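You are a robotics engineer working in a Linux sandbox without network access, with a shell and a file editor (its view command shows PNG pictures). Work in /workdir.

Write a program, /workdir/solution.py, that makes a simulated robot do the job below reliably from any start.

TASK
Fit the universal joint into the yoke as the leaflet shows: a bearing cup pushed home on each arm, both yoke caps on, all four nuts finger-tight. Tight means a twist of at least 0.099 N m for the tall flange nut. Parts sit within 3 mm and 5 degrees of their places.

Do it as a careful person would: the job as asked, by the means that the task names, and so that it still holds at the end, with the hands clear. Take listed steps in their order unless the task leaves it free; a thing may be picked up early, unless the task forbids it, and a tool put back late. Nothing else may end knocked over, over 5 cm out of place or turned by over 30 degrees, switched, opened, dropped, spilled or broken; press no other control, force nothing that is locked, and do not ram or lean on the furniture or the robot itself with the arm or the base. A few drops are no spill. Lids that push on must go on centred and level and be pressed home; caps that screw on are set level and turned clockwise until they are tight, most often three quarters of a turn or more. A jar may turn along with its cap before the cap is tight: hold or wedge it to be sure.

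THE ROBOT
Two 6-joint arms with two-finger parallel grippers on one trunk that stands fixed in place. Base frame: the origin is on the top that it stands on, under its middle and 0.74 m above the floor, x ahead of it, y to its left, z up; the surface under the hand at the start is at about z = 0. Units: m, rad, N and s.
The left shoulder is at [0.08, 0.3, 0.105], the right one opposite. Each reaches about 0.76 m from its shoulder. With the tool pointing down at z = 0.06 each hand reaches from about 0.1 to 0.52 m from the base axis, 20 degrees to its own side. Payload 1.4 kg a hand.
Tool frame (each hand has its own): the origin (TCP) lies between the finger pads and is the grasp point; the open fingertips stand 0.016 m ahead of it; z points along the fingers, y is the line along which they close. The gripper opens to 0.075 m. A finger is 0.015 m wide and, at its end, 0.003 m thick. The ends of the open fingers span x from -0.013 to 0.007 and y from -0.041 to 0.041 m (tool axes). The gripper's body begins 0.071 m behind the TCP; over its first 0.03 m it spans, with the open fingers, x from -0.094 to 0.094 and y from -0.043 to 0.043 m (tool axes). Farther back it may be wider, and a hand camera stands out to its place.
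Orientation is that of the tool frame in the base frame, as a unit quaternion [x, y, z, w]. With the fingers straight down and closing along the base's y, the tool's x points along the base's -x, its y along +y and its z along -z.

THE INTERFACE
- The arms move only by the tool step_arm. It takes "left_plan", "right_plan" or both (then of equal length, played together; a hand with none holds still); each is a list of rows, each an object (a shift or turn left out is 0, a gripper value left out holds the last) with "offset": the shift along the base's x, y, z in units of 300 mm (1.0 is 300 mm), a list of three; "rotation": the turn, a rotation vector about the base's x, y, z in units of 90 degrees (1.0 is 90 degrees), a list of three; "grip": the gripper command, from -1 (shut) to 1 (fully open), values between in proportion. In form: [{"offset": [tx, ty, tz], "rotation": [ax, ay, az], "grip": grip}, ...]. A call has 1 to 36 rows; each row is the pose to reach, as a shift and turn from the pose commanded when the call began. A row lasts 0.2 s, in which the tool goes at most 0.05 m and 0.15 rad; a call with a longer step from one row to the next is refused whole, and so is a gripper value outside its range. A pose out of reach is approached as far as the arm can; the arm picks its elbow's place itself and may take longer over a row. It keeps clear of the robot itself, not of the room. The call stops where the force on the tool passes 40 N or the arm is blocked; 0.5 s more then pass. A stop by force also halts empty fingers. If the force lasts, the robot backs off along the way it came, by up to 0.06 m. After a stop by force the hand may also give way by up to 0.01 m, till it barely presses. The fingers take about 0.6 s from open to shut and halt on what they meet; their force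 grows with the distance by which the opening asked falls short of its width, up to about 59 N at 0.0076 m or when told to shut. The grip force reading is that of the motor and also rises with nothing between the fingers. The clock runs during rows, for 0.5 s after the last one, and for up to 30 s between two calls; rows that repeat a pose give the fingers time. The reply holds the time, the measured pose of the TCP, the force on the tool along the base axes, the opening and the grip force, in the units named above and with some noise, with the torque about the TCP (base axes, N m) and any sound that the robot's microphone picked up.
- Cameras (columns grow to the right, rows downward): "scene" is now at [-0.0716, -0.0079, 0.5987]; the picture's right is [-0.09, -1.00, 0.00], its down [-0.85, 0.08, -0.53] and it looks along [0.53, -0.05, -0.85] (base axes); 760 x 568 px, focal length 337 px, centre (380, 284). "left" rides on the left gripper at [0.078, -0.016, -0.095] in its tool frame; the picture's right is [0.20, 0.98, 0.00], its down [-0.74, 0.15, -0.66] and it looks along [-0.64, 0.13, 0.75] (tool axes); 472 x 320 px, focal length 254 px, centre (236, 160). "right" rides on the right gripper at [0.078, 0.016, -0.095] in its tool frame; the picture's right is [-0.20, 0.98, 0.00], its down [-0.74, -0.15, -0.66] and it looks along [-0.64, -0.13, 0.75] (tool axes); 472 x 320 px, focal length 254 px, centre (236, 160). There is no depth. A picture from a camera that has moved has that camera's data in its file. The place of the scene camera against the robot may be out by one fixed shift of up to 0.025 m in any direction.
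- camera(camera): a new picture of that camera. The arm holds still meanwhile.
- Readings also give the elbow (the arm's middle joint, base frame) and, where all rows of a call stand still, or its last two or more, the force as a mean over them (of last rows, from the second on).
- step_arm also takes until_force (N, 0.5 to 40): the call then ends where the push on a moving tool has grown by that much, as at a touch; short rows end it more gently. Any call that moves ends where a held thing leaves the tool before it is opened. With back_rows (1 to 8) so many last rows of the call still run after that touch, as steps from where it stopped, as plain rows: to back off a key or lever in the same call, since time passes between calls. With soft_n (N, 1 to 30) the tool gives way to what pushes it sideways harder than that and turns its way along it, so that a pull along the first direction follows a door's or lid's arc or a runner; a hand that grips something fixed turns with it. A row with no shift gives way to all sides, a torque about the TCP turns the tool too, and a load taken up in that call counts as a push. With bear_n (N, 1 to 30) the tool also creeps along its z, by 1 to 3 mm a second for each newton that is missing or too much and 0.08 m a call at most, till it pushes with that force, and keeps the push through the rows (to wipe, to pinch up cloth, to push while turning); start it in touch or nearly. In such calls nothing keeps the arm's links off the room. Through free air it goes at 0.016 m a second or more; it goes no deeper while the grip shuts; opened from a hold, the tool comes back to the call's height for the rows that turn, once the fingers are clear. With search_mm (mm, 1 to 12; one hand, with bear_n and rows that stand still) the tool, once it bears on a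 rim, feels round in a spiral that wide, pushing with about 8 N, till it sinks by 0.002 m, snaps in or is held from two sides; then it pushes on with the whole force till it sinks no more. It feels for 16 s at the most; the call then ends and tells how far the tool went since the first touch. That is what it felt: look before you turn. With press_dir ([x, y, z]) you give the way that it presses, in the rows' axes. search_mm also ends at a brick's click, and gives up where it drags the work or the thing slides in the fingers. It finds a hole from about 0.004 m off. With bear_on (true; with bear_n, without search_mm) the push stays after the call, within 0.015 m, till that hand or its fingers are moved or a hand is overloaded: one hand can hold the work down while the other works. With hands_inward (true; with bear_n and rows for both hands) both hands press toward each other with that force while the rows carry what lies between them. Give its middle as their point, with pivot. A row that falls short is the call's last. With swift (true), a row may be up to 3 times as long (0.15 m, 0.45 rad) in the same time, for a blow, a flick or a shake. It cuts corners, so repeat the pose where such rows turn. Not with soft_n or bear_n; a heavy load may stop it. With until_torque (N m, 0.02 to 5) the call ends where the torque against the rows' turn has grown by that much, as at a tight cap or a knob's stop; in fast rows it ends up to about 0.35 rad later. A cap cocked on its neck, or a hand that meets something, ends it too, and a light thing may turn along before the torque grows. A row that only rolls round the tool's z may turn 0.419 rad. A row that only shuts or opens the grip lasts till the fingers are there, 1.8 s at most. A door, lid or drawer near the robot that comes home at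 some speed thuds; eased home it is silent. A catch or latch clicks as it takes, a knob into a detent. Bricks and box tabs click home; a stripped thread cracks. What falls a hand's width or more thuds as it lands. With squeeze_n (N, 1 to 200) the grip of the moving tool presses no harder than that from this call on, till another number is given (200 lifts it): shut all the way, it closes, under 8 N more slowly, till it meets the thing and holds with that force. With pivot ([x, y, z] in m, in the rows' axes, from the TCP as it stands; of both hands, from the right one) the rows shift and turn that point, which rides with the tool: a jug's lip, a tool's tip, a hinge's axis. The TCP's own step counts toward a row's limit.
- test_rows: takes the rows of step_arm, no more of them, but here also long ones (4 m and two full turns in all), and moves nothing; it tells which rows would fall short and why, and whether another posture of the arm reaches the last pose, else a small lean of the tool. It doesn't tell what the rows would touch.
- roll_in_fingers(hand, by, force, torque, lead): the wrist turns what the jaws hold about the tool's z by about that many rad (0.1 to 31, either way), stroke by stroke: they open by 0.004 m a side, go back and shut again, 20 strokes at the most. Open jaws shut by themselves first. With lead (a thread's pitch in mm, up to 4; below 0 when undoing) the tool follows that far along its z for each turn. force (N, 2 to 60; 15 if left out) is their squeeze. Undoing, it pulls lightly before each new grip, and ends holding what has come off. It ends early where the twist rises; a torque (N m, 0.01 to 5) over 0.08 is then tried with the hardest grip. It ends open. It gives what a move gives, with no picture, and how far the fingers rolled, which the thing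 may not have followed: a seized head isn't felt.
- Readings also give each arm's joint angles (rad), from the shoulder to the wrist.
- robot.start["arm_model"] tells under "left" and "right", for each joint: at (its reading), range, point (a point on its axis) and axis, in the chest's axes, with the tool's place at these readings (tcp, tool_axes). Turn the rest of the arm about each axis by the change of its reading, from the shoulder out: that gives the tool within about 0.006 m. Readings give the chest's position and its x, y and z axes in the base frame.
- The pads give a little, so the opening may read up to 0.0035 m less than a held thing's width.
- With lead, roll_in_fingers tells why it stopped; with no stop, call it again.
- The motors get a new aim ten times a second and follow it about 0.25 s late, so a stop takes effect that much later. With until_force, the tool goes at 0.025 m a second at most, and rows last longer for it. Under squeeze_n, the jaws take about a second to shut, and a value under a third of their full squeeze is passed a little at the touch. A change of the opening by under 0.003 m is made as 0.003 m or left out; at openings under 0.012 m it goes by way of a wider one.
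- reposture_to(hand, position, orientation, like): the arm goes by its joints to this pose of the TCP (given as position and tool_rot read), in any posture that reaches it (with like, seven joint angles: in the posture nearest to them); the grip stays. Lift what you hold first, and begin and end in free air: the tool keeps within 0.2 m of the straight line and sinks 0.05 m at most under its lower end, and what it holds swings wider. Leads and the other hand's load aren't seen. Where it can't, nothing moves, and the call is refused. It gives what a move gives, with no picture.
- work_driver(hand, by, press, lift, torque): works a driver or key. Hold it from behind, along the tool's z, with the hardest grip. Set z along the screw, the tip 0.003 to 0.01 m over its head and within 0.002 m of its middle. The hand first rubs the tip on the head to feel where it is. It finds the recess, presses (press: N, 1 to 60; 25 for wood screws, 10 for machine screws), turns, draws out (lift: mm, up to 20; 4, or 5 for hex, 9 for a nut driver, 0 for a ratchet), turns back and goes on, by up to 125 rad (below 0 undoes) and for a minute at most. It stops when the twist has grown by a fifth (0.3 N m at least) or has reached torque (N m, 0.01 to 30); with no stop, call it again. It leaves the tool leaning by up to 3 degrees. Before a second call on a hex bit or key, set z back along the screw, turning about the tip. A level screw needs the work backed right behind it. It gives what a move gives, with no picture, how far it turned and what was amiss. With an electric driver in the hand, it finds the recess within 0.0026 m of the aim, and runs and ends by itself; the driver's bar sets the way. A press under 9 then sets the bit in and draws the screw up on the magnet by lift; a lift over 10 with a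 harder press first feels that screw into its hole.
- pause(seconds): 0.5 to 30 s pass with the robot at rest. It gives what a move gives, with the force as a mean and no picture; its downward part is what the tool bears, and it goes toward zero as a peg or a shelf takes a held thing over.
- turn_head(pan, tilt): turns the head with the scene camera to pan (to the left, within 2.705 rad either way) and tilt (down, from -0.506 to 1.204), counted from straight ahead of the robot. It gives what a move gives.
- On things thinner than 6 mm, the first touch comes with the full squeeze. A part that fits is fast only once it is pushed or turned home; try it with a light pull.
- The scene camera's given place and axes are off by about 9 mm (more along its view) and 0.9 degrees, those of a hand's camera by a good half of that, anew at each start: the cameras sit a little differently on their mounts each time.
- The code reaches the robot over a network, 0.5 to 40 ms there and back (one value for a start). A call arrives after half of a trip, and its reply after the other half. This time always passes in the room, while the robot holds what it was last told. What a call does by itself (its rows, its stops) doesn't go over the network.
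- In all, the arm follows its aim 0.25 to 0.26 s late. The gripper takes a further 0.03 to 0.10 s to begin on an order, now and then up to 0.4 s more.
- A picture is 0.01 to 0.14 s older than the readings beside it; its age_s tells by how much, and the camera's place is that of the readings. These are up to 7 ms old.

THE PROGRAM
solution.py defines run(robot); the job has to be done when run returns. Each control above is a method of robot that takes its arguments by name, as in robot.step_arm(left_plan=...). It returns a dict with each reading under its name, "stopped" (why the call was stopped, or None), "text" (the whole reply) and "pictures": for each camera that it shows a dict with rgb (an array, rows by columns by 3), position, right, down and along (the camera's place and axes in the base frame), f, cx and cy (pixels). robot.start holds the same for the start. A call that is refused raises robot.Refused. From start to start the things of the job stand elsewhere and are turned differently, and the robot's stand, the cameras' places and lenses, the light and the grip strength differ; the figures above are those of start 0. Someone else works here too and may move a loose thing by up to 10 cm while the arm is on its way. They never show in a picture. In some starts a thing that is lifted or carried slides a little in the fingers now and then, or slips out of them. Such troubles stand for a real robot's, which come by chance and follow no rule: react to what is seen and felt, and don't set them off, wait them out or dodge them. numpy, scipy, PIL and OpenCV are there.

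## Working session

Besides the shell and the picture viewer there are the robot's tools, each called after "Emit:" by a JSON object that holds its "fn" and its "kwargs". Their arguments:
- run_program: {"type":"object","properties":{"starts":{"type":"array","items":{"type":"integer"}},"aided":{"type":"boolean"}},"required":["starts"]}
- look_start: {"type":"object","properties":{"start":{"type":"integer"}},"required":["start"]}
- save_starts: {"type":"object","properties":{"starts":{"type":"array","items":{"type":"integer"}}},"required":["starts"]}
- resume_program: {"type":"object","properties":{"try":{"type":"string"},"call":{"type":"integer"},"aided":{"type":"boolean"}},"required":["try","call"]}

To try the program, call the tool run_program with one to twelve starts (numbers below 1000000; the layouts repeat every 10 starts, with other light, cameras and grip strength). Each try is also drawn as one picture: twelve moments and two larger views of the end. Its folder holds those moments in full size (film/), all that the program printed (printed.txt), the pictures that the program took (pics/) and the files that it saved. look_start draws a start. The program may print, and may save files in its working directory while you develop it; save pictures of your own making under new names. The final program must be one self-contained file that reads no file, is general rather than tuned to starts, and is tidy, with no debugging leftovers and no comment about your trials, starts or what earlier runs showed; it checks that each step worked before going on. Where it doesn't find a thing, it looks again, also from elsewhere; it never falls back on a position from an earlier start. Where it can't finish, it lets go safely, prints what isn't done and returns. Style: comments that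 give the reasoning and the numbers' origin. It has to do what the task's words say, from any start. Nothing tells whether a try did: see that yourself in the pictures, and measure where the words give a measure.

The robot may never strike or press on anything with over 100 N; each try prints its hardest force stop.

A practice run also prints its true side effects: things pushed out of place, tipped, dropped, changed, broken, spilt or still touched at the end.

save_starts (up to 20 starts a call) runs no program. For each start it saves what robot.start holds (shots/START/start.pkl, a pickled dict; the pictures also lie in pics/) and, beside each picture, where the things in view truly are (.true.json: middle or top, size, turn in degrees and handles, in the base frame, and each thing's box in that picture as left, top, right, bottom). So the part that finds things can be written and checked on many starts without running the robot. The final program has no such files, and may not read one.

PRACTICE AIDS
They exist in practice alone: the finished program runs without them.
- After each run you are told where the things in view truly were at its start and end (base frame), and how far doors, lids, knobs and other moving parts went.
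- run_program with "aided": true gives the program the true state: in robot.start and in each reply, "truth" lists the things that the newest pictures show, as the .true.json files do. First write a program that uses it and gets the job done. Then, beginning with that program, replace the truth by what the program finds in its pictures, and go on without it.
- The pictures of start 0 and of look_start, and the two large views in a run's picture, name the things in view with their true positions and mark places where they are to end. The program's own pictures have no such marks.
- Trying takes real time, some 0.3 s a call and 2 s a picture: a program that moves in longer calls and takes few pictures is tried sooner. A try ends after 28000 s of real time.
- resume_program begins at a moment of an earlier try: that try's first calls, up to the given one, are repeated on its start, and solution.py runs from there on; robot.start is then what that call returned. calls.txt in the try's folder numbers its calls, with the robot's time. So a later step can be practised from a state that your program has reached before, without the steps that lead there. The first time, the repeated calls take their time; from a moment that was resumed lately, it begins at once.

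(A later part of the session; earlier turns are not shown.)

```bash
cd /workdir; cat src/dbg.py; cat tools/lib.py; cat tools/lg.sh tools/x.sh tools/fake.py; ls runs | tail -20
```

```text
# ---- development only: logs, overlays, checkpoints
import time as _time, traceback as _tb, builtins as _bi
class _P(_pk.Pickler):
    def persistent_id(s,o):
        if o is s.robot: return ('robot',)
        if isinstance(o,type) and globals().get(o.__name__) is o and o.__module__==__name__: return ('g',o.__name__)
        if isinstance(o,(Shape,Kind)):
            for k in ('YOKE','SPIDER','CUP','CAP','NUT','CRADLE','LEAFLET','SPIDERS','CUPS','CAPS','NUTS'):
                if globals()[k] is o: return ('g',k)
            for k,v in FINGERS.items():
                if v is o: return ('f',k)
class _U(_pk.Unpickler):
    def persistent_load(s,i): return s.robot if i[0]=='robot' else globals()[i[1]] if i[0]=='g' else FINGERS[i[1]]
CALLS=[0];_F=[None];_T0=_time.time();_cur=[None]
_out=open('log.txt','w')
def log(*a): _bi.print(f'[{CALLS[0]}]',*a,file=_out,flush=True)
def print(*a): log('PRINT',*a); _bi.print(*a)
def keep(f):
    import gzip
    f.link.rgb=f.link.shot=None; pl,f.planner=f.planner,None; pics=f.link.now.pop('pictures',None); cells=f.bench.cells; f.bench.cells=None; lay=f.bench.layers; f.bench.layers=None
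    with gzip.open(f'ck_{CALLS[0]:04d}.pkl','wb') as o:
        p=_P(o);p.robot=f.link.robot;p.dump((CALLS[0],f))
    f.planner=pl; f.bench.cells=cells; f.bench.layers=lay
    if pics: f.link.now['pictures']=pics
def restore(path,robot):
    import gzip
    with gzip.open(path,'rb') as o:
        u=_U(o);u.robot=robot;CALLS[0],f=u.load()
    f.bench.cells=Bench(f.bench.yoke).cells; f.bench.refresh(); _F[0]=f
    f.__dict__.setdefault('blanks',[]); f.room.__dict__.setdefault('stoppages',[]); f.room.__dict__.setdefault('chance',np.random.default_rng(0))
    if not hasattr(f.bench,'firm'):
        f.bench.firm=[g.thing for g in f.goals if g.done and g.kind in (CAPS,NUTS)]
        for g in f.goals:
            if g.done and g.kind is CAPS: g.thing.place=g.seat
    return f
def _name(sh): return next((k for k in ('YOKE','SPIDER','CUP','CAP','NUT') if globals()[k] is sh),'fingers')
def _flush():
    c=_cur[0]
    if c is None: return
    n,pic,rgb,fits,tag=c; _cur[0]=None
    items=[(sh,pic.camera@T) for sh,(T,m) in fits.items()]
    im=draw(pic,items,2,rgb=rgb); cv2.putText(im,f'{n} {tag} '+' '.join(f'{_name(sh)[:3]}{m.share:.2f}' for sh,(T,m) in fits.items()),(3,20),0,0.8,(255,255,0),2)
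    cv2.imwrite(f'd{n:04d}.jpg',im[:,:,::-1],[1,88])
_do=Link.do;_tag=['']
def _logged(self,control,**k):
    r=_do(self,control,**k);CALLS[0]+=1
    if control=='camera': self.shot=dict(r['pictures'][k['camera']]); self.rgb=self.shot['rgb']
    else:
        extra=[l for l in r['text'].split('\n') if l and not l.startswith(('left_','right_','chest','head','t:','left joints allow','right joints allow','stops so far'))]
        if extra or r['stopped']: log('   ',control,r['stopped'],extra)
    return r
Link.do=_logged
_look=Hand.look
def _look2(self,*a,**k):
    _flush(); pic=_look(self,*a,**k); _cur[0]=(CALLS[0],pic,self.link.rgb,{},self.side[0]+' '+_tag[0])
    with open(f'p{CALLS[0]:04d}.pkl','wb') as o: _pk.dump(dict(side=self.side,camera=pic.camera,tool=pic.tool,mount=self.mount,width=self.width,tint=pic.bench_tint,truth=self.link.now.get('truth'),motors=pic.motors,shot={**self.link.shot,'rgb':cv2.imencode('.png',self.link.rgb)[1]}),o)
    return pic
Hand.look=_look2
_fit=Picture.fit
def _fit2(self,pieces,start,expected,*a,**k):
    m=_fit(self,pieces,start,expected,*a,**k); c=_cur[0]
    if c and c[1] is self and pieces[0][0] not in FINGERS.values():
        sh=pieces[0][0]
        if sh not in c[3] or m.share>c[3][sh][1].share: c[3][sh]=(inverse(self.camera)@m.place,m)
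        if _tag[0] not in ('take_in','confirm') or sh is YOKE:
            e=AXIS if sh is YOKE else np.eye(4)
            if not(sh is YOKE and _tag[0]=='calibrate'): log(f'      fit {_name(sh)} {m.share:.2f} n{m.count}',g6(expected@e,m.place@e))
    return m
Picture.fit=_fit2
_LAY={0:(0.225,-0.12),1:(0.225,-0.12),2:(0.274,-0.095),3:(0.227,-0.193),4:(0.275,-0.045),5:(0.275,-0.045),7:(0.275,-0.045),8:(0.275,-0.045),6:(0.225,-0.195),9:(0.275,-0.145)}
def _shift(f):
    y=f.bench.yoke[:2,3]; return np.r_[y-min(map(np.array,_LAY.values()),key=lambda p:size(p-y)),0]
def true_near(f,name,p):
    ts=[t for t in f.link.now.get('truth') or [] if t['name'].endswith(name)]
    if not ts: return ''
    t=min(ts,key=lambda t:size(t['centre']+_shift(f)-p))
    return f"truth {fmt((t['centre']+_shift(f)-p)*1e3,0)} y{t['yaw']} t{t['tilt']}"
def yo(T): return p6(inverse(_F[0].bench.yoke)@T)
def _d(x):
    if isinstance(x,Hand): return x.side
    if isinstance(x,Goal): return x.name
    if isinstance(x,Kind): return x.name
    if isinstance(x,Thing): return f'{x.kind.name}{p6(x.place)} '+true_near(_F[0],x.kind.name,x.place[:3,3])
    if isinstance(x,Choice): return f'Choice({x.cost:.1f} {x.hand and x.hand.side} w={x.width} short={x.short} '+(f'grasp{p6(x.grasp)}' if x.grasp is not None else '')+(f' place{p6(x.place)}' if x.place is not None else '')+')'
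    if isinstance(x,np.ndarray): return p6(x) if x.shape==(4,4) else fmt(x*1e3) if x.size<=12 else 'array'
    if isinstance(x,float): return f'{x:.4f}'
    return '' if isinstance(x,(Picture,list)) or x is None else str(x)
def trace(cls,name,tag=False,after=None,before=None,args=True):
    old=getattr(cls,name)
    def new(self,*a,**k):
        t=_time.process_time(); was=_tag[0]
        if before: before(self,*a)
        if tag: _tag[0]=name; log(f'> {name}',*map(_d,a),f't={_F[0].link.now["t"]} real={_time.time()-_T0:.0f}')
        try: r=old(self,*a,**k)
        finally: _tag[0]=was
        if not tag: log(f'   {name}',*(map(_d,a) if args else ()),'->',_d(r),f'({_time.process_time()-t:.1f}s)',after(self,r,*a) if after else '')
        elif after: log(f'< {name}',after(self,r,*a))
        return r
    setattr(cls,name,new)
def _state(h,*a): return f'at{p6(h.place)} w={h.width*1e3:.1f} g={h.reading("gripper_force")} F={h.reading("ft_force")} M={h.reading("torque")}'
def _map(f,*a): cv2.imwrite(f'm{CALLS[0]:04d}.png',mapimg(f.bench)[0:660,50:950,::-1]); return ''
for _n in ('pick','put','finish'): trace(Fitter,_n,True,before=lambda f,*a:keep(f))
for _n in ('shove','insert','put_down','push','screw','check','visit','rescan','park','achieve','line_up'): trace(Fitter,_n,True)
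trace(Fitter,'work_in',True,after=lambda f,r,*a:_d(r))
trace(Fitter,'survey',True,after=lambda f,r:_map(f)+p6(f.bench.yoke)+' leaflet '+' '.join(p6(T) for _,T in f.bench.leaflet))
trace(Fitter,'take_in',True,after=_map);trace(Fitter,'confirm',True)
trace(Fitter,'calibrate',True,after=lambda f,r,h:_map(f)+f'errors {fmt(h.errors/DEG)} base {fmt((h.chain.base-h.told_base)*1e3)} true {fmt(_shift(f)*1e3)} mount {g6(h.told_mount,h.mount)} {h.mount_share:.2f}')
trace(Bench,'identify');trace(Planner,'shove');trace(Planner,'put',args=False);trace(Fitter,'find')
_pp=Planner.pick
def _pp2(s,t,place=None):
    r=_pp(s,t,place)
    if place is None and t in s.room.bench.loose: log('   pick',_d(t),'->',_d(r))
    return r
Planner.pick=_pp2
def _merit(cls,name,fn):
    old=getattr(cls,name)
    def new(*a,**k):
        r=old(*a,**k); fn(r,*a); return r
    setattr(cls,name,new)
_merit(Bench,'locate',lambda r,*a:_tag[0]=='pick' and log(f'      locate merit {r[0]:.2f}'))
_merit(Picture,'shows_through',lambda r,pic,sh,T,others:log(f'      through {r:.2f} score {pic.slide(pic.template(single(sh),T,others),0)[0]:.2f} along {abs(unit((T-pic.camera)[:3,3])@_F[0].way_out):.2f}'))
trace(Fitter,'relocate',args=False,after=lambda f,r,pic,t,*a:true_near(f,t.kind.name,r[:3,3]))
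def _rel(f,T): return fmt(((T-f.seat)[:3,3]@f.seat[:3,:3])*1e3)
trace(Fitter,'watch',args=False,after=lambda f,r:f'{"" if r.tied else "UNTIED "}held{g6(f.taken,f.held.place)} off seat{_rel(f,r.tool@f.held.place)} '+true_near(f,f.held.kind.name,(r.tool@f.held.place)[:3,3]))
trace(Fitter,'measure',args=False,after=lambda f,r,*a:('' if r is None else f'off seat{_rel(f,r)} ')+true_near(f,f.goal.kind.name,(f.seat if r is None else r)[:3,3]))
trace(Hand,'glide',args=False,after=lambda h,r,*a:f'miss{g6(a[-1],h.place)} '+_state(h))
trace(Hand,'open_to',after=_state);trace(Hand,'press',args=False,after=lambda h,r,*a:f'{size(a[1]):.1f}N miss{g6(a[0],h.place)} '+_state(h))
trace(Room,'travel',args=False,after=lambda s,r,h,q,*a:f'{h.side} miss{g6(h.chain.tool(q),h.place)} q={fmt(h.joints/DEG,0)} '+_state(h))
_run0=Hand.run
def _run2(h,*a,**k):
    q=h.joints; r=_run0(h,*a,**k)
    if 'until_torque' in k: log(f'   turn {r} by {(h.joints[5]-q[5])/DEG:.0f}',_state(h))
    return r
Hand.run=_run2
_init=Fitter.__init__
def _init2(f,robot):
    if RESUME: f.__dict__.update(restore(RESUME,robot).__dict__); f.link.now.update(robot.start)
    else: _init(f,robot)
    _F[0]=f
Fitter.__init__=_init2
_achieve=Fitter.achieve
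def _achieve2(f,g):
    if f.goals.index(g)>=UNTIL: raise Trouble('enough')
    _achieve(f,g)
Fitter.achieve=_achieve2
_run=run
def run(robot):
    try: _run(robot)
    except Exception: print(_tb.format_exc())
    _flush(); log('end t',_F[0].link.now['t'],f'real {_time.time()-_T0:.0f} cpu {_time.process_time():.0f}')
exec(open('/workdir/tools/env.py').read())
from PIL import Image
def rundir(n):
    r=str(n).split('_'); return glob.glob(f'/workdir/runs/{int(r[0]):03d}_start'+(r[1] if r[1:] else '*'))[0]
def shot(d,n,side=None):
    f=glob.glob(f'{d}/pics/{n:03d}_{side or "*"}.png')[0]; j=json.load(open(f[:-4]+'.json')); j['rgb']=np.array(Image.open(f).convert('RGB')); return j
def handpic(d,n):
    m=pickle.load(open(f'{d}/p{n:04d}.pkl','rb')); m['shot']['rgb']=cv2.imdecode(m['shot']['rgb'],1); p=Picture(m['shot'],m['tint']); p.rgb=m['shot']['rgb']; p.motors=m['motors']; p.camera=m['camera']; p.tool=m['tool']
    p.in_front=[(FINGERS[s],inverse(m['mount'])@pose(s*m['width']/2*EY)) for s in (1,-1)]; p.meta=m; return p
import gzip
class _R: Refused=KeyError
class _U(pickle.Unpickler):
    def persistent_load(s,i): return _R() if i[0]=='robot' else globals()[i[1]] if i[0]=='g' else FINGERS[i[1]]
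def ck(d,n):
    _,f=_U(gzip.open(f'{d}/ck_{n:04d}.pkl')).load(); f.bench.cells=Bench(f.bench.yoke).cells; f.bench.refresh(); f.__dict__.setdefault('blanks',[]); f.room.__dict__.setdefault('stoppages',[]); f.room.__dict__.setdefault('chance',np.random.default_rng(0)); return f
def parts(room,hand,joints,width,load=None,without=None):
    self=room
    hinges, _, tools = hand.chain.hinges(np.reshape(joints, (-1, 6)))
    centres, radii = hand.balls(joints, width); skin = finger_points(width)
    if load: skin = np.vstack([skin, carry(load[1], load[0].corners[::1 + len(load[0].corners) // 60])])
    points = np.concatenate([carry_each(tools, skin), centres], 1); radii = np.r_[np.zeros(len(skin)), radii]
    rm = self.bench.distance(points.reshape(-1, 3), without).reshape(points.shape[:2]) - radii
    some = np.r_[0:len(skin):5, len(skin):len(radii) - 4]
    own = [segment_distance(points[:, some], a, b) - radius - radii[some] for a, b, radius in self.frame(hand)]
    some, shoulder, elbow = some[:-7], hinges[:, 1, None], hinges[:, 2, None]
    own += [segment_distance(points[:, some], shoulder, end) - radius - radii[some] for end, radius in ((shoulder, 0.053), (elbow, 0.038))]
    other = self.hands[hand is self.hands[0]]
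    (theirs,), their_radii = other.balls(other.from_motors(other.home))
    other_arm = np.linalg.norm(centres[:, :, None] - theirs, axis=-1) - radii[len(skin):, None] - their_radii
    return np.array([rm[:,:len(skin)].min(1),rm[:,len(skin):].min(1), other_arm.min((1, 2))] + [distance.min(1) for distance in own]).T*1e3
PARTS='fingers body other foot knuckle mast Rplate Rpost Lplate Lpost shoulder upper'
def why(f,th,spare=SPARE,top=8):
    print(PARTS)
    for h in f.hands:
        G=th.kind.grasps; holds=(th.place@th.kind.symmetries@G.poses[:,None]); W=np.broadcast_to(G.widths[:,None],holds.shape[:2]).ravel(); holds=holds.reshape(-1,4,4)
        q=h.chain.solve(holds); q2=h.chain.solve(HOVER@holds); ok=(np.minimum(h.margin(q),h.margin(q2))>0.05)&(holds[:,2,2]<-0.45)&(abs(holds[:,2,1])<0.55); rows=[]
        for w in np.unique(W):
            s=ok&(W==w)
            if s.any(): rows+=list(zip(np.minimum(parts(f.room,h,q[s],min(w+spare,OPENING),without=th),parts(f.room,h,q2[s],min(w+spare,OPENING),without=th)),q[s],W[s]))
        rows.sort(key=lambda r:-r[0].min()); print(h.side,len(rows))
        for c,qq,w in rows[:top]: print('  ',fmt(c,0),fmt(qq/DEG,0),w)
#!/bin/bash
# lg.sh RUNDIR lo hi [pattern to drop]
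grep -v "${4:-^\[[0-9]*\]       fit}" /workdir/runs/$1*/log.txt | grep -v "step_arm None ..stops so far[^,]*,[^,]*$" | sed 's/ at\[[^]]*\]//' | awk -F'[][]' -v a=$2 -v b=$3 '$2>=a && $2<=b' | cut -c1-${W:-190}
#!/bin/bash
# x.sh [until] [checkpoint] -> development build ; x.sh final -> clean build
cd /workdir; M="src/geo.py src/parts.py src/vision.py src/kinds.py src/arm.py src/bench.py src/plan.py src/scout.py src/job.py"
if [ "$1" = final ]; then tools/mk.sh $M; exit; fi
echo -e "\nUNTIL=${1:-99};RESUME='${2:+/workdir/$2}'" > v/cfg.py
tools/mk.sh $M src/draw.py v/cfg.py src/dbg.py $3
# smoke test: an ideal robot with stale pictures
exec(open('/workdir/tools/lib.py').read())
def fake(f,d,n):
    sh=handpic(d,n).meta['shot']
    class F:
        Refused=KeyError
        def camera(s,camera): return dict(pictures={camera:sh})
        def step_arm(s,**k):
            out=dict(stopped=None,text='')
            for h in f.hands:
                rows=k.get(h.side+'_plan')
                if rows:
                    T0=h.read; last=T0; mx=np.zeros(2)
                    for r in rows:
                        T=nudged(T0,np.r_[np.array(r['offset'])*0.3,np.array(r['rotation'])*math.pi/2]); g=gap(last,T); mx=np.maximum(mx,[size(g[:3]),size(g[3:])]); last=T
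                    q=h.chain.solve(T); ja=np.array(h.reading('joint angles')); ja[MOVING]=q*h.chain.signs+UPRIGHT
                    w=max((r['grip']+1)/2*OPENING,s.stop)
                    out.update({h.side+'_position':T[:3,3]-h.chain.base+h.told_base,h.side+'_tool_rot':Rotation.from_matrix(T[:3,:3]).as_quat(),h.side+'_joint angles':ja,h.side+'_grip_width':w})
                    print('   rows',len(rows),mx.round(3),{a:b for a,b in k.items() if 'plan' not in a},p6(h.place))
            return out
    f.link.robot=F(); f.link.robot.stop=0; return f.link.robot
029_start9
030_start9
031_start4
031_start9
032_start4
032_start9
033_start14
033_start19
034_start14
035_start10
035_start12
035_start13
035_start16
036_start4
037_start13
038_start13
039_start20
039_start21
039_start23
039_start25
```

```bash
cd /workdir; cat src/geo.py src/vision.py; cat src/parts.py
```

```text
import copy
import itertools
import math

import cv2
import numpy as np
from scipy import ndimage
from scipy.optimize import least_squares
from scipy.sparse.csgraph import dijkstra
from scipy.spatial import ConvexHull
from scipy.spatial.transform import Rotation

MM = 0.001
DEG = math.pi / 180
EX, EY, EZ = np.eye(3)


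# ---------------------------------------------------------------- poses (4 x 4)

def turn(vector):
    return Rotation.from_rotvec(np.array(vector, float)).as_matrix()


def turn_vector(matrix):
    return Rotation.from_matrix(matrix).as_rotvec()


def pose(place=(0, 0, 0), axes=None):
    T = np.eye(4)
    T[:3, 3] = place
    if axes is not None:
        T[:3, :3] = axes
    return T


def spin(vector):
    return pose(axes=turn(vector))


def lying_at(place, yaw):
    return pose(place, turn(yaw * EZ))


def inverse(T):
    return pose(-T[:3, :3].T @ T[:3, 3], T[:3, :3].T)


def carry(T, points):
    return np.asarray(points, float) @ T[:3, :3].T + T[:3, 3]


def carry_each(poses, points):
    return np.asarray(points, float) @ poses[..., :3, :3].swapaxes(-1, -2) + poses[..., None, :3, 3]


def gap(A, B):
    """Shift and turn (six numbers, outer axes) that take pose A to pose B."""
    return np.r_[B[:3, 3] - A[:3, 3], turn_vector(B[:3, :3] @ A[:3, :3].T)]


def nudged(T, step):
    """The pose whose gap from T is step."""
    return pose(T[:3, 3] + step[:3], turn(step[3:]) @ T[:3, :3])


def size(vector):
    return float(np.linalg.norm(vector))


def unit(vectors):
    vectors = np.asarray(vectors, float)
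    return vectors / (np.linalg.norm(vectors, axis=-1, keepdims=True) + 1e-12)


def wrap(angle, period=2 * math.pi):
    return (angle + period / 2) % period - period / 2


def heading(vector):
    return math.atan2(vector[1], vector[0])


def circle(centre, axis, radius, count, arc=(0, 360)):
    """Points round an axis. Round a level axis the arc from 0 to 180 degrees is the lower half."""
    u = unit(np.cross(axis, EZ if abs(unit(axis)[2]) < 0.9 else EY))
    angles = (arc[0] + (np.arange(count)[:, None] + 0.5) / count * (arc[1] - arc[0])) * DEG
    return np.add(centre, radius * (np.cos(angles) * u + np.sin(angles) * np.cross(unit(axis), u)))


def grid(*axes):
    return np.array(list(itertools.product(*axes)), float)


def segment_distance(points, a, b):
    along = np.clip(((points - a) * (b - a)).sum(-1, keepdims=True) / (((b - a) ** 2).sum(-1, keepdims=True) + 1e-12), 0, 1)
    return np.linalg.norm(points - a - along * (b - a), axis=-1)


def belief(shift_mm, turn_deg, axes=np.eye(3)):
    """How firmly a pose is known (inverse covariance), from its spreads along and about the axes."""
    spreads = np.r_[np.ones(3) * shift_mm * MM, np.ones(3) * turn_deg * DEG]
    both = np.kron(np.eye(2), axes)
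    return both @ np.diag(spreads ** -2.0) @ both.T


# ---------------------------------------------------------------- shapes

class Shape:
    """A part as a camera sees it: edges to look for, convex pieces that hide things. Given in mm."""

    def __init__(self):
        self.points, self.tangents = np.zeros((0, 3)), np.zeros((0, 3))
        self.weights, self.radii = np.zeros(0), np.zeros(0)
        self.pieces = []        # the corners and the face planes of each
        self.planes, self.first_plane, self.corners = np.zeros((0, 4)), [], np.zeros((0, 3))
        self.reach = 0.0
        self.spots, self.spot_colours = np.zeros((0, 3)), []

    def _edge(self, points, tangents, weight, radius=0.0):
        count = len(points)
        self.points = np.vstack([self.points, np.asarray(points) * MM])
        self.tangents = np.vstack([self.tangents, np.broadcast_to(unit(tangents), (count, 3))])
        self.weights = np.r_[self.weights, np.full(count, weight)]
        self.radii = np.r_[self.radii, np.full(count, radius * MM)]

    def line(self, a, b, count, weight=1.0, radius=0.0):
        a, b = np.array(a, float), np.array(b, float)
        self._edge(a + np.outer((np.arange(count) + 0.7) / (count + 0.4), b - a), b - a, weight, radius)

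    def ring(self, centre, axis, radius, count, weight=1.0, arc=(0, 360)):
        points = circle(centre, axis, radius, count, arc)
        self._edge(points, np.cross(axis, points - centre), weight)

    def flanks(self, a, b, radius, count, weight=1.0):
        """The two outlines of a cylinder; they move round it with the eye."""
        for side in (1, -1):
            self.line(a, b, count, weight, side * radius)

    def paint(self, colour, spots):
        """Points of the surface that have a telling colour."""
        self.spots = np.vstack([self.spots, np.array(spots, float) * MM])
        self.spot_colours += [colour] * len(spots)

    def solid(self, corners):
        corners = np.array(corners, float) * MM
        planes = np.unique(ConvexHull(corners).equations.round(7), axis=0)
        self.pieces.append((corners, planes))
        self.first_plane.append(len(self.planes))
        self.planes, self.corners = np.vstack([self.planes, planes]), np.vstack([self.corners, corners])
        self.reach = np.linalg.norm(self.corners, axis=1).max()

    def block(self, xs, ys, zs):
        self.solid(grid(xs, ys, zs))

    def rod(self, a, b, radius, end_radius=None, sides=12):
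        axis = np.subtract(b, a)
        self.solid(np.vstack([circle(a, axis, radius, sides), circle(b, axis, end_radius or radius, sides)]))

    def outline(self, eye):
        """Edge points as seen from the eye (in the part's frame)."""
        to_eye = eye - self.points
        to_eye -= self.tangents * (to_eye * self.tangents).sum(1, keepdims=True)
        sine = np.clip(np.abs(self.radii) / (np.linalg.norm(to_eye, axis=1) + 1e-9), 0, 1)[:, None]
        to_eye, radii = unit(to_eye), self.radii[:, None]
        return self.points + radii * np.sqrt(1 - sine ** 2) * np.cross(self.tangents, to_eye) + np.abs(radii) * sine * to_eye

    def hides(self, eye, points, margin):
        """Which points are behind or in a piece, grown by the margin, as seen from the eye."""
        if not len(points):
            return np.zeros(0, bool)
        depth = (points @ self.planes[:, :3].T + self.planes[:, 3] - margin).astype(np.float32)
        slope = ((eye - points) @ self.planes[:, :3].T).astype(np.float32)
        with np.errstate(divide="ignore", invalid="ignore"):
            crossing = -depth / slope
        enter = np.maximum.reduceat(np.where(slope < 0, crossing, 0), self.first_plane, axis=1)
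        leave = np.minimum.reduceat(np.where(slope >= 0, crossing, 1), self.first_plane, axis=1)
        return (np.maximum(enter, 0) < np.minimum(leave, 1)).any(1)

    def distance(self, points):
        """A lower bound of each point's distance from the part, below 0 inside it."""
        points = np.ascontiguousarray(points.T, np.float32)
        nearest = np.full(points.shape[1], np.inf, np.float32)
        for corners, planes in self.pieces:
            low, high = (limit.astype(np.float32)[:, None] for limit in (corners.min(0), corners.max(0)))
            distance = np.sqrt((np.maximum(np.maximum(low - points, points - high), 0) ** 2).sum(0))
            close = np.flatnonzero(distance <= np.maximum(nearest, 0))       # only there do the faces matter
            faces = (planes[:, :3].astype(np.float32) @ points[:, close] + planes[:, 3:].astype(np.float32)).max(0)
            distance[close] = np.where(distance[close] > 0, np.maximum(distance[close], faces), faces)
            nearest = np.minimum(nearest, distance)
        return nearest


# ---------------------------------------------------------------- pictures

# Tints as (log red/blue, log green/the other two), counted from the bench's green: that takes
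# out each camera's colour cast, and being ratios they do not change in a shadow.
TINTS = {"green": (0, 0), "wood": (0.52, -0.13), "yellow": (1.53, 0.32), "blue": (-0.45, -0.13),
         "brown": (0.45, -0.23), "red": (1.45, -0.55), "grey": (0.12, -0.18)}
BALL = unit(np.delete(grid(*[(-1, 0, 1)] * 3), 13, axis=0))     # 26 points of a unit ball


class Match:
    """A shape's pose in a picture, the share of its edges that were found, and how firm the pose is."""

    def __init__(self, place, share, count, firmness):
        self.place, self.share, self.count, self.firmness = place, share, count, firmness


class Picture:
    def __init__(self, shot, bench_tint=None):
        self.smooth = cv2.GaussianBlur(shot["rgb"].astype(np.float32), (0, 0), 0.6)
        self.f, self.centre = shot["f"], np.array([shot["cx"], shot["cy"]]) - 0.5
        self.extent = np.array(self.smooth.shape[1::-1])
        u, _, v = np.linalg.svd(np.array([shot["right"], shot["down"], shot["along"]]).T)
        self.told = pose(shot["position"], u @ v)
        self.camera = self.told
        self.in_front = []      # (shape, pose in the camera's frame) of the camera's own fingers
        logs = np.log(self.smooth + 4)
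        tint = np.dstack([logs[..., 0] - logs[..., 2], logs[..., 1] - (logs[..., 0] + logs[..., 2]) / 2])
        self.light = self.smooth.mean(2)
        bench = (tint[..., 1] > 0.13) & (np.abs(tint[..., 0] + 0.05) < 0.3) & (self.light > 40)
        if bench.mean() > 0.1:
            bench_tint = (np.median(tint[bench], axis=0), float(np.median(self.light[bench])))
        self.bench_tint = bench_tint or (np.array([-0.05, 0.19]), 90.0)
        self.tint = (tint - self.bench_tint[0]).astype(np.float32)
        self.light /= self.bench_tint[1]
        self._maps = {}

    def seen_from(self, camera):
        """The same picture, with nothing known to be in front, as if taken from another pose."""
        other = copy.copy(self)
        other.camera, other.in_front = camera, []
        return other

    def project(self, points):
        q = carry(inverse(self.camera), points)
        return q[..., :2] / np.maximum(q[..., 2:], 0.005) * self.f + self.centre

    def rays(self, pixels):
        flat = (np.asarray(pixels, float) - self.centre) / self.f
        return np.concatenate([flat, np.ones_like(flat[..., :1])], -1) @ self.camera[:3, :3].T

    def on_level(self, pixels, height):
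        """Where the rays through these pixels meet a level plane."""
        rays = self.rays(pixels)
        return self.camera[:3, 3] + rays * (height - self.camera[2, 3]) / np.minimum(rays[..., 2:], -0.02)

    def inside(self, pixels, border=3):
        return ((pixels > border) & (pixels < self.extent - 1 - border)).all(-1)

    def visible(self, points, others=()):
        """Which points are in the picture and behind neither the fingers nor the other things."""
        seen = self.inside(self.project(points)) & (carry(inverse(self.camera), points)[:, 2] > 0.02)
        for shape, place in self.fingers() + list(others):
            back, index = inverse(place), np.flatnonzero(seen)
            seen[index] = ~shape.hides(carry(back, self.camera[:3, 3]), carry(back, points[index]), 0.6 * MM)
        return seen

    def cover(self, solids=(), berth=0.0, balls=()):
        """Which pixels are covered by these (shape, pose), grown by the berth, or by these (centre, radius)."""
        mask, back = np.zeros(self.light.shape, np.uint8), inverse(self.camera)
        hulls = [carry(place, corners)[:, None] + berth * BALL for shape, place in solids for corners, _ in shape.pieces]
        for hull in hulls + [centre + radius * BALL for centre, radius in balls]:
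            hull = hull.reshape(-1, 3)
            if carry(back, hull)[:, 2].max() > 0.02:
                cv2.fillConvexPoly(mask, cv2.convexHull(self.project(hull).round().astype(np.int32)), 1)
        return mask > 0

    def fingers(self):
        return [(shape, self.camera @ T) for shape, T in self.in_front]

    def trace(self, shape, place, others=()):
        """The visible edge points of a shape: weights, places, pixels and normals in the picture."""
        eye = carry(inverse(place), self.camera[:3, 3])
        local = shape.outline(eye)
        index = np.flatnonzero(~shape.hides(eye, local, -0.3 * MM))
        index = index[self.visible(carry(place, local[index]), others)]
        points = carry(place, local[index])
        pixels = self.project(points)
        along = self.project(points + 1e-4 * shape.tangents[index] @ place[:3, :3].T) - pixels
        # Edges that fall on one line of the picture are to count once. Points lie about 2.5 mm apart.
        flat = (pixels * size(eye) / self.f / (2 * MM)).astype(np.float32)
        crowd = np.exp(-(flat[:, :1] - flat[:, 0]) ** 2 - (flat[:, 1:] - flat[:, 1]) ** 2).sum(1)
        return shape.weights[index] / np.maximum(crowd / 1.5, 1), points, pixels, unit(along[:, ::-1] * [1, -1])

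    def nearest_edges(self, pixels, normals, reach):
        """For each point: how far along its normal a colour step lies (pixels), and how clear it is."""
        steps = np.arange(-reach - 1, reach + 1.01, 0.5)
        line = pixels[:, None] + steps[:, None] * normals[:, None]
        side = normals[:, None, ::-1] * [1, -1]
        colours = sum(cv2.remap(self.smooth, (line + k * side).astype(np.float32), None, cv2.INTER_CUBIC,
                                borderMode=cv2.BORDER_REPLICATE) for k in (-1, 0, 1)) / 3
        slope = np.linalg.norm(colours[:, 2:] - colours[:, :-2], axis=2)
        middle, steps = slope[:, 1:-1], steps[2:-2]
        clear = middle / (middle + 6 + 0.08 * colours[:, 2:-2].mean(2))
        peak = (middle > slope[:, :-2]) & (middle >= slope[:, 2:])
        merit = peak * clear * np.exp(-0.5 * (steps / (0.6 * reach)) ** 2)
        rows, k = np.arange(len(pixels)), merit.argmax(1)
        a, b, c = slope[rows, k], slope[rows, k + 1], slope[rows, k + 2]
        found = merit[rows, k] > 0
        return found * (steps[k] + 0.25 * (a - c) / np.minimum(a - 2 * b + c, -1e-6)), found * clear[rows, k]

    def fit(self, pieces, start, expected, firmness, others=(), reaches=(4, 3, 2, 2)):
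        """Move a rigid group of (shape, pose in the group) till its edges lie on the picture's.

        Beside the edges, the expected pose pulls with the given firmness.
        """
        place, seen, share, count = start, np.zeros((6, 6)), 0.0, 0
        for reach in reaches:
            placed = [(shape, place @ T) for shape, T in pieces]
            traces = [self.trace(*one, placed[:k] + placed[k + 1:] + list(others)) for k, one in enumerate(placed)]
            weights, points, pixels, normals = (np.concatenate(column) for column in zip(*traces))
            if len(points) < 12:
                return Match(start, 0.0, 0, np.zeros((6, 6)))
            offsets, clear = self.nearest_edges(pixels, normals, reach)
            q = carry(inverse(self.camera), points)
            push = (np.c_[normals, -(normals * q[:, :2]).sum(1) / q[:, 2]] * self.f / q[:, 2:]) @ self.camera[:3, :3].T
            slopes = np.c_[push, np.cross(points - place[:3, 3], push)]
            step, pull = np.zeros(6), firmness @ gap(place, expected)
            for _ in range(5):
                left = offsets - slopes @ step
                trust = weights * clear ** 2 / (1 + (left / (0.2 * reach)) ** 2) / (0.25 * reach) ** 2
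                seen = slopes.T @ (slopes * trust[:, None])
                step = np.linalg.solve(seen + firmness, slopes.T @ (trust * offsets) + pull)
            place, count = nudged(place, step), len(points)
            share = float(np.average((np.abs(left) < 0.8) & (clear > 0.2), weights=weights))
        return Match(place, share, count, seen)

    def shows_through(self, shape, place, others):
        """The share of the edges behind a part that show all the same: about 0.8 if it isn't there."""
        back, shown = inverse(place), [0.5] * 4
        for k, other in enumerate(others):
            _, points, pixels, normals = self.trace(*other, others[:k] + others[k + 1:])
            behind = shape.hides(carry(back, self.camera[:3, 3]), carry(back, points), -MM)
            if behind.any():
                offsets, clear = self.nearest_edges(pixels[behind], normals[behind], 2)
                shown += list((np.abs(offsets) < 1) & (clear > 0.2))
        return float(np.mean(shown))

    def like(self, name, slack=1.0):
        """From 1 to 0: how near each pixel's tint is to a named one."""
        a, b = TINTS[name]
        spread = slack * (0.09 + 0.25 * abs(a)), slack * (0.055 + 0.2 * abs(b))
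        return np.exp(-0.5 * (((self.tint[..., 0] - a) / spread[0]) ** 2 + ((self.tint[..., 1] - b) / spread[1]) ** 2))

    def map(self, name):
        """From 1 to below 0: how well each pixel suits a colour, or an edge in one of 8 directions."""
        if name not in self._maps:
            if name in range(8):
                gx, gy = (cv2.Sobel(self.smooth, cv2.CV_32F, *d) / 8 for d in ((1, 0), (0, 1)))
                xx, xy, yy = (gx * gx).sum(2), (gx * gy).sum(2), (gy * gy).sum(2)
                slope, angle = np.sqrt(xx + yy), 0.5 * np.arctan2(2 * xy, xx - yy)
                clear = slope / (slope + 6 + 0.08 * self.smooth.mean(2))
                for k in range(8):      # 0.27 is the mean of the eighth power of a cosine
                    aligned = clear * (np.cos(angle - k * math.pi / 8) ** 8 - 0.27)
                    self._maps[k] = cv2.GaussianBlur(aligned.astype(np.float32), (0, 0), 0.8)
                return self._maps[name]
            if name == "ground":
                value = np.max([self.like(n) for n in ("green", "wood", "blue")], 0) * np.clip(self.light / 0.3, 0, 1)
            elif name == "dark":
                value = np.clip((0.65 - self.light) / 0.25, 0, 1) * self.like("grey", 2.2)
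            elif name == "dull":
                value = np.maximum(np.clip((1.2 - self.light) / 0.35, 0, 1) * self.like("grey", 1.5), self.map("dark") + 0.5)
            elif name == "bright":
                value = np.clip((self.light - 0.7) / 0.5, 0, 1) * self.like("grey", 1.6) * (1 - self.like("green"))
            else:
                value = self.like(name)
            self._maps[name] = (value - 0.5).astype(np.float32)
        return self._maps[name]

    def template(self, pieces, place, others=(), alone=False):
        """What the picture should show of a group: (map, pixel, weight), the weights adding up to 1 or 2.

        Alone: bench, board or plate should show all round it.
        """
        placed = [(shape, place @ T) for shape, T in pieces]
        edges, colours, rim = [], [], []
        for k, (shape, T) in enumerate(placed):
            rest = placed[:k] + placed[k + 1:] + list(others)
            weights, points, pixels, normals = self.trace(shape, T, rest)
            directions = np.round(np.arctan2(normals[:, 1], normals[:, 0]) / (math.pi / 8)).astype(int) % 8
            edges += zip(directions.tolist(), pixels, weights)
            eye = carry(inverse(T), self.camera[:3, 3])
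            spots = carry(T, shape.spots)
            seen = ~shape.hides(eye, shape.spots + 0.3 * MM * unit(eye - shape.spots), -0.2 * MM) & self.visible(spots, rest)
            colours += [(name, pixel, 1.0) for name, pixel, ok in zip(shape.spot_colours, self.project(spots), seen) if ok]
            if alone and len(points):
                beside = np.vstack([pixels[::3] + way * 3 * normals[::3] for way in (1, -1)])
                far = self.camera[:3, 3] + unit(self.rays(beside)) * (size(eye) + 0.05)
                free = ~shape.hides(eye, carry(inverse(T), far), 2 * size(eye) / self.f) & self.visible(far, rest)
                rim += [("ground", pixel, 1.0) for pixel in beside[free]]
        if len(edges) < 12:
            return []
        return [(name, pixel, share * weight / sum(entry[2] for entry in group))
                for group, share in ((edges, 1.0), (colours, 0.35), (rim, 0.3)) for name, pixel, weight in group]

    def slide(self, template, radius):
        """The best score of a template within so many pixels of where it is, and the shift to there."""
        span = 2 * radius + 1
        scores, padded = np.zeros((span, span), np.float32), {}
        for name, pixel, weight in template:
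            if name not in padded:
                padded[name] = np.pad(self.map(name), radius)
            x, y = int(pixel[0] + 0.5), int(pixel[1] + 0.5)
            scores += np.float32(weight) * padded[name][y:y + span, x:x + span]
        y, x = np.unravel_index(scores.argmax(), scores.shape)
        return float(scores[y, x]), np.array([x - radius, y - radius])

    def search(self, pieces, places, radius, others=(), alone=False, level=True):
        """Slide a group about each of the places; (score, pose), best first.

        Level: it keeps its height, else its distance from the camera.
        """
        results = []
        for place in places:
            template = self.template(pieces, place, others, alone)
            if template:
                score, shift = self.slide(template, radius)
                middle = np.mean([pixel for _, pixel, _ in template], axis=0)
                if level:
                    moved = np.diff(self.on_level([middle, middle + shift], place[2, 3]), axis=0)[0]
                else:
                    moved = np.diff(self.rays([middle, middle + shift]), axis=0)[0] * carry(inverse(self.camera), place[:3, 3])[2]
                results.append((score, pose(moved) @ place))
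        return sorted(results, key=lambda result: -result[0])


def single(shape):
    return [(shape, np.eye(4))]


# The measures below (mm) are those of the kit and of the gripper, taken from close pictures.
# The yoke's frame: origin on the bench under its middle, x from saddle to saddle, z up.
AXIS_HEIGHT = 66        # top of the saddles, and the height of the seated spider's arms
STUD_X, STUD_Y, STUD_TOP = 33, 23, 97
PLATE_TOP, BOARD_TOP = 10, 8
ARM_END = 38.5          # half the spider's span
CUP_HALF, CUP_RADIUS, CUP_SEAL = 8.5, 13.5, 3.2
CAP_HEIGHT, NUT_HEIGHT = 19, 13


def yoke_shape():
    s, top = Shape(), AXIS_HEIGHT
    s.block((-70, 70), (-52, 52), (0, PLATE_TOP))
    s.rod((0, 0, PLATE_TOP), (0, 0, 32), 24)
    s.block((-40.5, 40.5), (-32.5, 32.5), (32, 42))
    s.rod((0, 0, top - 15.7), (0, 0, top - 12.5), 22.6, sides=24)
    s.ring((0, 0, top - 12.5), EZ, 22.6, 48)
    s.ring((0, 0, top - 15.7), EZ, 22.6, 48)
    s.paint("yellow", np.vstack([circle((0, 0, top - 12.5), EZ, r, 12) for r in (8, 18)]))
    s.paint("blue", np.vstack([grid((-64, -48, 48, 64), (-20, 0, 20), [PLATE_TOP]),
                               grid((-36, -12, 12, 36), (-45, 45), [PLATE_TOP])]))
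    for a in (1, -1):
        s.line((-69.7, a * 51.8, 8.6), (69.7, a * 51.8, 8.6), 24)
        s.line((a * 69.7, -51.8, 8.6), (a * 69.7, 51.8, 8.6), 18)
        s.line((-40, a * 32.7, 34), (40, a * 32.7, 34), 14, 0.4)
        s.line((a * 40.7, -32, 34), (a * 40.7, 32, 34), 12, 0.4)
        s.block((a * 25, a * 41), (-32.8, 32.8), (42, top - 14))
        for x in (25, 41):
            s.ring((a * x, 0, top), EX, 14, 14, arc=(10, 170))
        for b in (1, -1):
            foot, head = (a * STUD_X, b * STUD_Y, top), (a * STUD_X, b * STUD_Y, STUD_TOP - 1)
            s.rod(foot, head, 4)
            s.flanks(foot, head, 4, 10)
            s.ring(foot, EZ, 4, 10)
            s.ring(head + EZ, EZ, 3, 10)
            s.paint("bright", np.linspace(foot, head, 5)[1:])
            pin = np.array([a * 14.55, b * 14.55, top - 12.5])
            s.rod(pin, pin + 9 * EZ, 2.6, sides=8)
            s.flanks(pin, pin + 5 * EZ, 2.6, 2, 0.5)
            s.rod((a * 56, b * 38, PLATE_TOP), (a * 56, b * 38, 15), 7.5, sides=8)
            s.ring((a * 56, b * 38, 11), EZ, 8.3, 14, 0.5)
            s.paint("bright", [(a * 56, b * 38, 15)])
            s.block((a * 25, a * 41), (b * 14, b * 32.8), (42, top))
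            s.solid([(a * x, b * y, top - z) for x in (25, 41) for y, z in ((3, 14), (14, 14), (14, 4))])
            s.paint("brown", grid((a * 27, a * 39), (b * 16.5, b * 30), [top]))
            for x in (25, 41):
                s.line((a * x, b * 14, top), (a * x, b * 32.8, top), 6)
                s.line((a * x, b * 32.8, 42), (a * x, b * 32.8, top), 7)
            for y in (14, 32.8):
                s.line((a * 25, b * y, top), (a * 41, b * y, top), 5)
    return s


def spider_shape():
    s = Shape()
    s.rod(-9.5 * EZ, 9.5 * EZ, 17, sides=16)
    for face in (EZ, -EZ):
        s.rod(9.5 * face, 12 * face, 17, 14.5, sides=16)
        s.ring(12 * face, EZ, 14.5, 28, 0.5)
        s.ring(9.5 * face, EZ, 17, 28)
        s.paint("dull", np.vstack([circle(12 * face, EZ, r, 8) for r in (5, 11)]))
    for arm in (EX, -EX, EY, -EY):
        s.rod(12 * arm, 24 * arm, 10)
        s.rod(24 * arm, (ARM_END - 1.6) * arm, 8)
        s.flanks(16 * arm, 24 * arm, 10, 3)
        s.flanks(24 * arm, (ARM_END - 1.6) * arm, 8, 5)
        s.ring(24 * arm, arm, 10, 16, 0.5)
        s.ring(24 * arm, arm, 8, 16)
        s.ring((ARM_END - 1.6) * arm, arm, 8, 14, 0.5)
        s.ring(ARM_END * arm, arm, 6.6, 14)
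        s.paint("dull", circle(21 * arm, arm, 10, 8))
        s.paint("bright", np.vstack([circle(x * arm, arm, 8, 10) for x in (27, 33)]))
    return s


def cup_shape():
    """The mouth, with its black seal and its red inside, faces +x."""
    s, end, chamfer, seal = Shape(), CUP_HALF * EX, (1 - CUP_HALF) * EX, (CUP_HALF - CUP_SEAL) * EX
    s.rod(-end, chamfer, 12.75, CUP_RADIUS, sides=20)
    s.rod(chamfer, seal, CUP_RADIUS, sides=20)
    s.rod(seal, end, 13, sides=20)
    s.flanks(chamfer, seal, CUP_RADIUS, 7)
    for centre, radius in ((-end, 12.75), (chamfer, CUP_RADIUS), (seal, CUP_RADIUS), (end, 13)):
        s.ring(centre, EX, radius, 36)
    s.paint("dark", np.vstack([circle((seal + end) / 2, EX, 13, 24), circle(end, EX, 11, 12)]))
    s.paint("red", circle(end, EX, 4.5, 10))
    s.paint("bright", np.vstack([circle(x * EX, EX, CUP_RADIUS, 12) for x in (-5, 2)]))
    return s


def cap_shape():
    """The origin lies in the middle of the block; the arch opens to -z."""
    s, h = Shape(), CAP_HEIGHT / 2
    s.block((-33, 33), (-8, 8), (14 - h, h))
    s.paint("dull", np.vstack([grid(np.linspace(-30, 30, 11), (-5, 5), [h]), grid((-29, -18, 18, 29), (-5, 5), [-h]),
                               grid((-29, -18, 18, 29), (-8, 8), (-5, 5))]))
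    for a in (1, -1):
        s.block((a * 14, a * 33), (-8, 8), (-h, h))
        s.solid([(a * x, y, z - h) for y in (-8, 8) for x, z in ((3, 14), (14, 14), (14, 4))])
        s.line((-33, a * 7.9, h), (33, a * 7.9, h), 24)
        s.ring((0, a * 7.9, -h), EY, 14, 16, arc=(190, 350))
        for z in (-h, h):
            s.line((a * 33, -8, z), (a * 33, 8, z), 6)
            s.ring((a * STUD_Y, 0, z), EZ, 4.35, 16)
        for b in (1, -1):
            s.line((a * 33, b * 7.9, -h), (a * 33, b * 7.9, h), 6)
            s.line((a * 14, b * 7.9, -h), (a * 33, b * 7.9, -h), 6)
    return s


def nut_shape():
    """The origin lies at half height; the flange is at -z and two flats face along y."""
    s, h = Shape(), NUT_HEIGHT / 2
    corners = [7.45 * np.array([math.cos(k * 60 * DEG), math.sin(k * 60 * DEG), 0]) for k in range(7)]
    s.rod(-h * EZ, (1 - h) * EZ, 8.2)
    s.solid([corner + z * EZ for corner in corners for z in (1 - h, h)])
    s.ring(h * EZ, EZ, 4, 20)
    s.ring(-h * EZ, EZ, 4, 20)
    s.ring((0.7 - h) * EZ, EZ, 8.2, 28)
    for a, b in zip(corners, corners[1:]):
        s.line(a + h * EZ, b + h * EZ, 4)
        s.line(a + (2 - h) * EZ, a + h * EZ, 4, 0.5)
        s.paint("grey", [(a + b) / 2 + z * EZ for z in (-1, 3)])
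    for z in (-h, h):
        s.paint("grey", circle(z * EZ, EZ, 5.4, 12))
        s.paint("dull", circle(z * EZ, EZ, 1.8, 8))
    return s


# A finger's sections from the tip back: z, front x, back x, inner face's y, outer face's y.
FINGER_SECTIONS = ((14.8, 5.9, -4.8, 0.1, 2.8), (4.8, 6.1, -14.3, 0.1, 4.6), (-5.2, 6, -23, 0.4, 6.3),
                   (-18.2, 6.5, -34.7, 1.2, 9.4), (-33.2, 6.5, -48.4, 2.2, 16), (-49.2, 6.4, -62.6, 3.1, 22.6))


def finger_shape(side):
    """One finger in the tool's frame, as it stands when the gripper is shut."""
    s = Shape()
    sections = [np.array([(front, side * inner, z), (front, side * outer, z), (back, side * inner, z),
                          (back, side * (0.4 * inner + 0.6 * outer), z)])
                for z, front, back, inner, outer in FINGER_SECTIONS]
    s.line(sections[0][0], sections[0][1], 2, 2)
    s.line(sections[0][0], sections[0][2], 4)
    for a, b in zip(sections, sections[1:]):
        s.solid(np.vstack([a, b]))
        s.line(a[1], b[1], 7)
        s.line(a[2], b[2], 7)
        s.paint("dull", [(a + b).mean(0) / 2 * [0, 1, 1] + 6.6 * EX])
    s.block((-94, 7), (side * 3, side * 25), (-72, -49))
    return s


def finger_skin():
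    """Points on the finger at +y, close enough together that no stud fits between them.

    It is taken as a plain wedge, a little fuller than it looks.
    """
    points = []
    for z in (16, 12, 7, 1, -5, -11, -17, -24, -32, -40, -48):
        back, outer = np.interp(z, (-48, 12.5, 16), (-62, -7, -7)), np.interp(z, (-48, 16), (22, 2.6))
        points += list(np.linspace((7, outer, z), (back, outer, z), 2 + int((7 - back) / 7)))
        points += [(7, 0, z), (back, 0, z)]
    return np.array(points) * MM


def cradle_shape():
    """The rails that a cup lies between on the parts board, in the cup's frame; as wide as the open fingers."""
    s = Shape()
    s.block((-13, 13), (-23, 23), (-22, -6.5))
    return s


def leaflet_shape():
    """The leaflet on its stand, as a wedge. It faces -y; the origin is under its middle."""
    s = Shape()
    s.solid([(x, y, z) for x in (-210, 210) for y, z in ((-96, 0), (40, 265), (60, 265), (96, 0))])
    return s


CRADLE, LEAFLET, FINGER_SKIN = cradle_shape(), leaflet_shape(), finger_skin()
YOKE, SPIDER, CUP, CAP, NUT = yoke_shape(), spider_shape(), cup_shape(), cap_shape(), nut_shape()
FINGERS = {side: finger_shape(side) for side in (1, -1)}
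```

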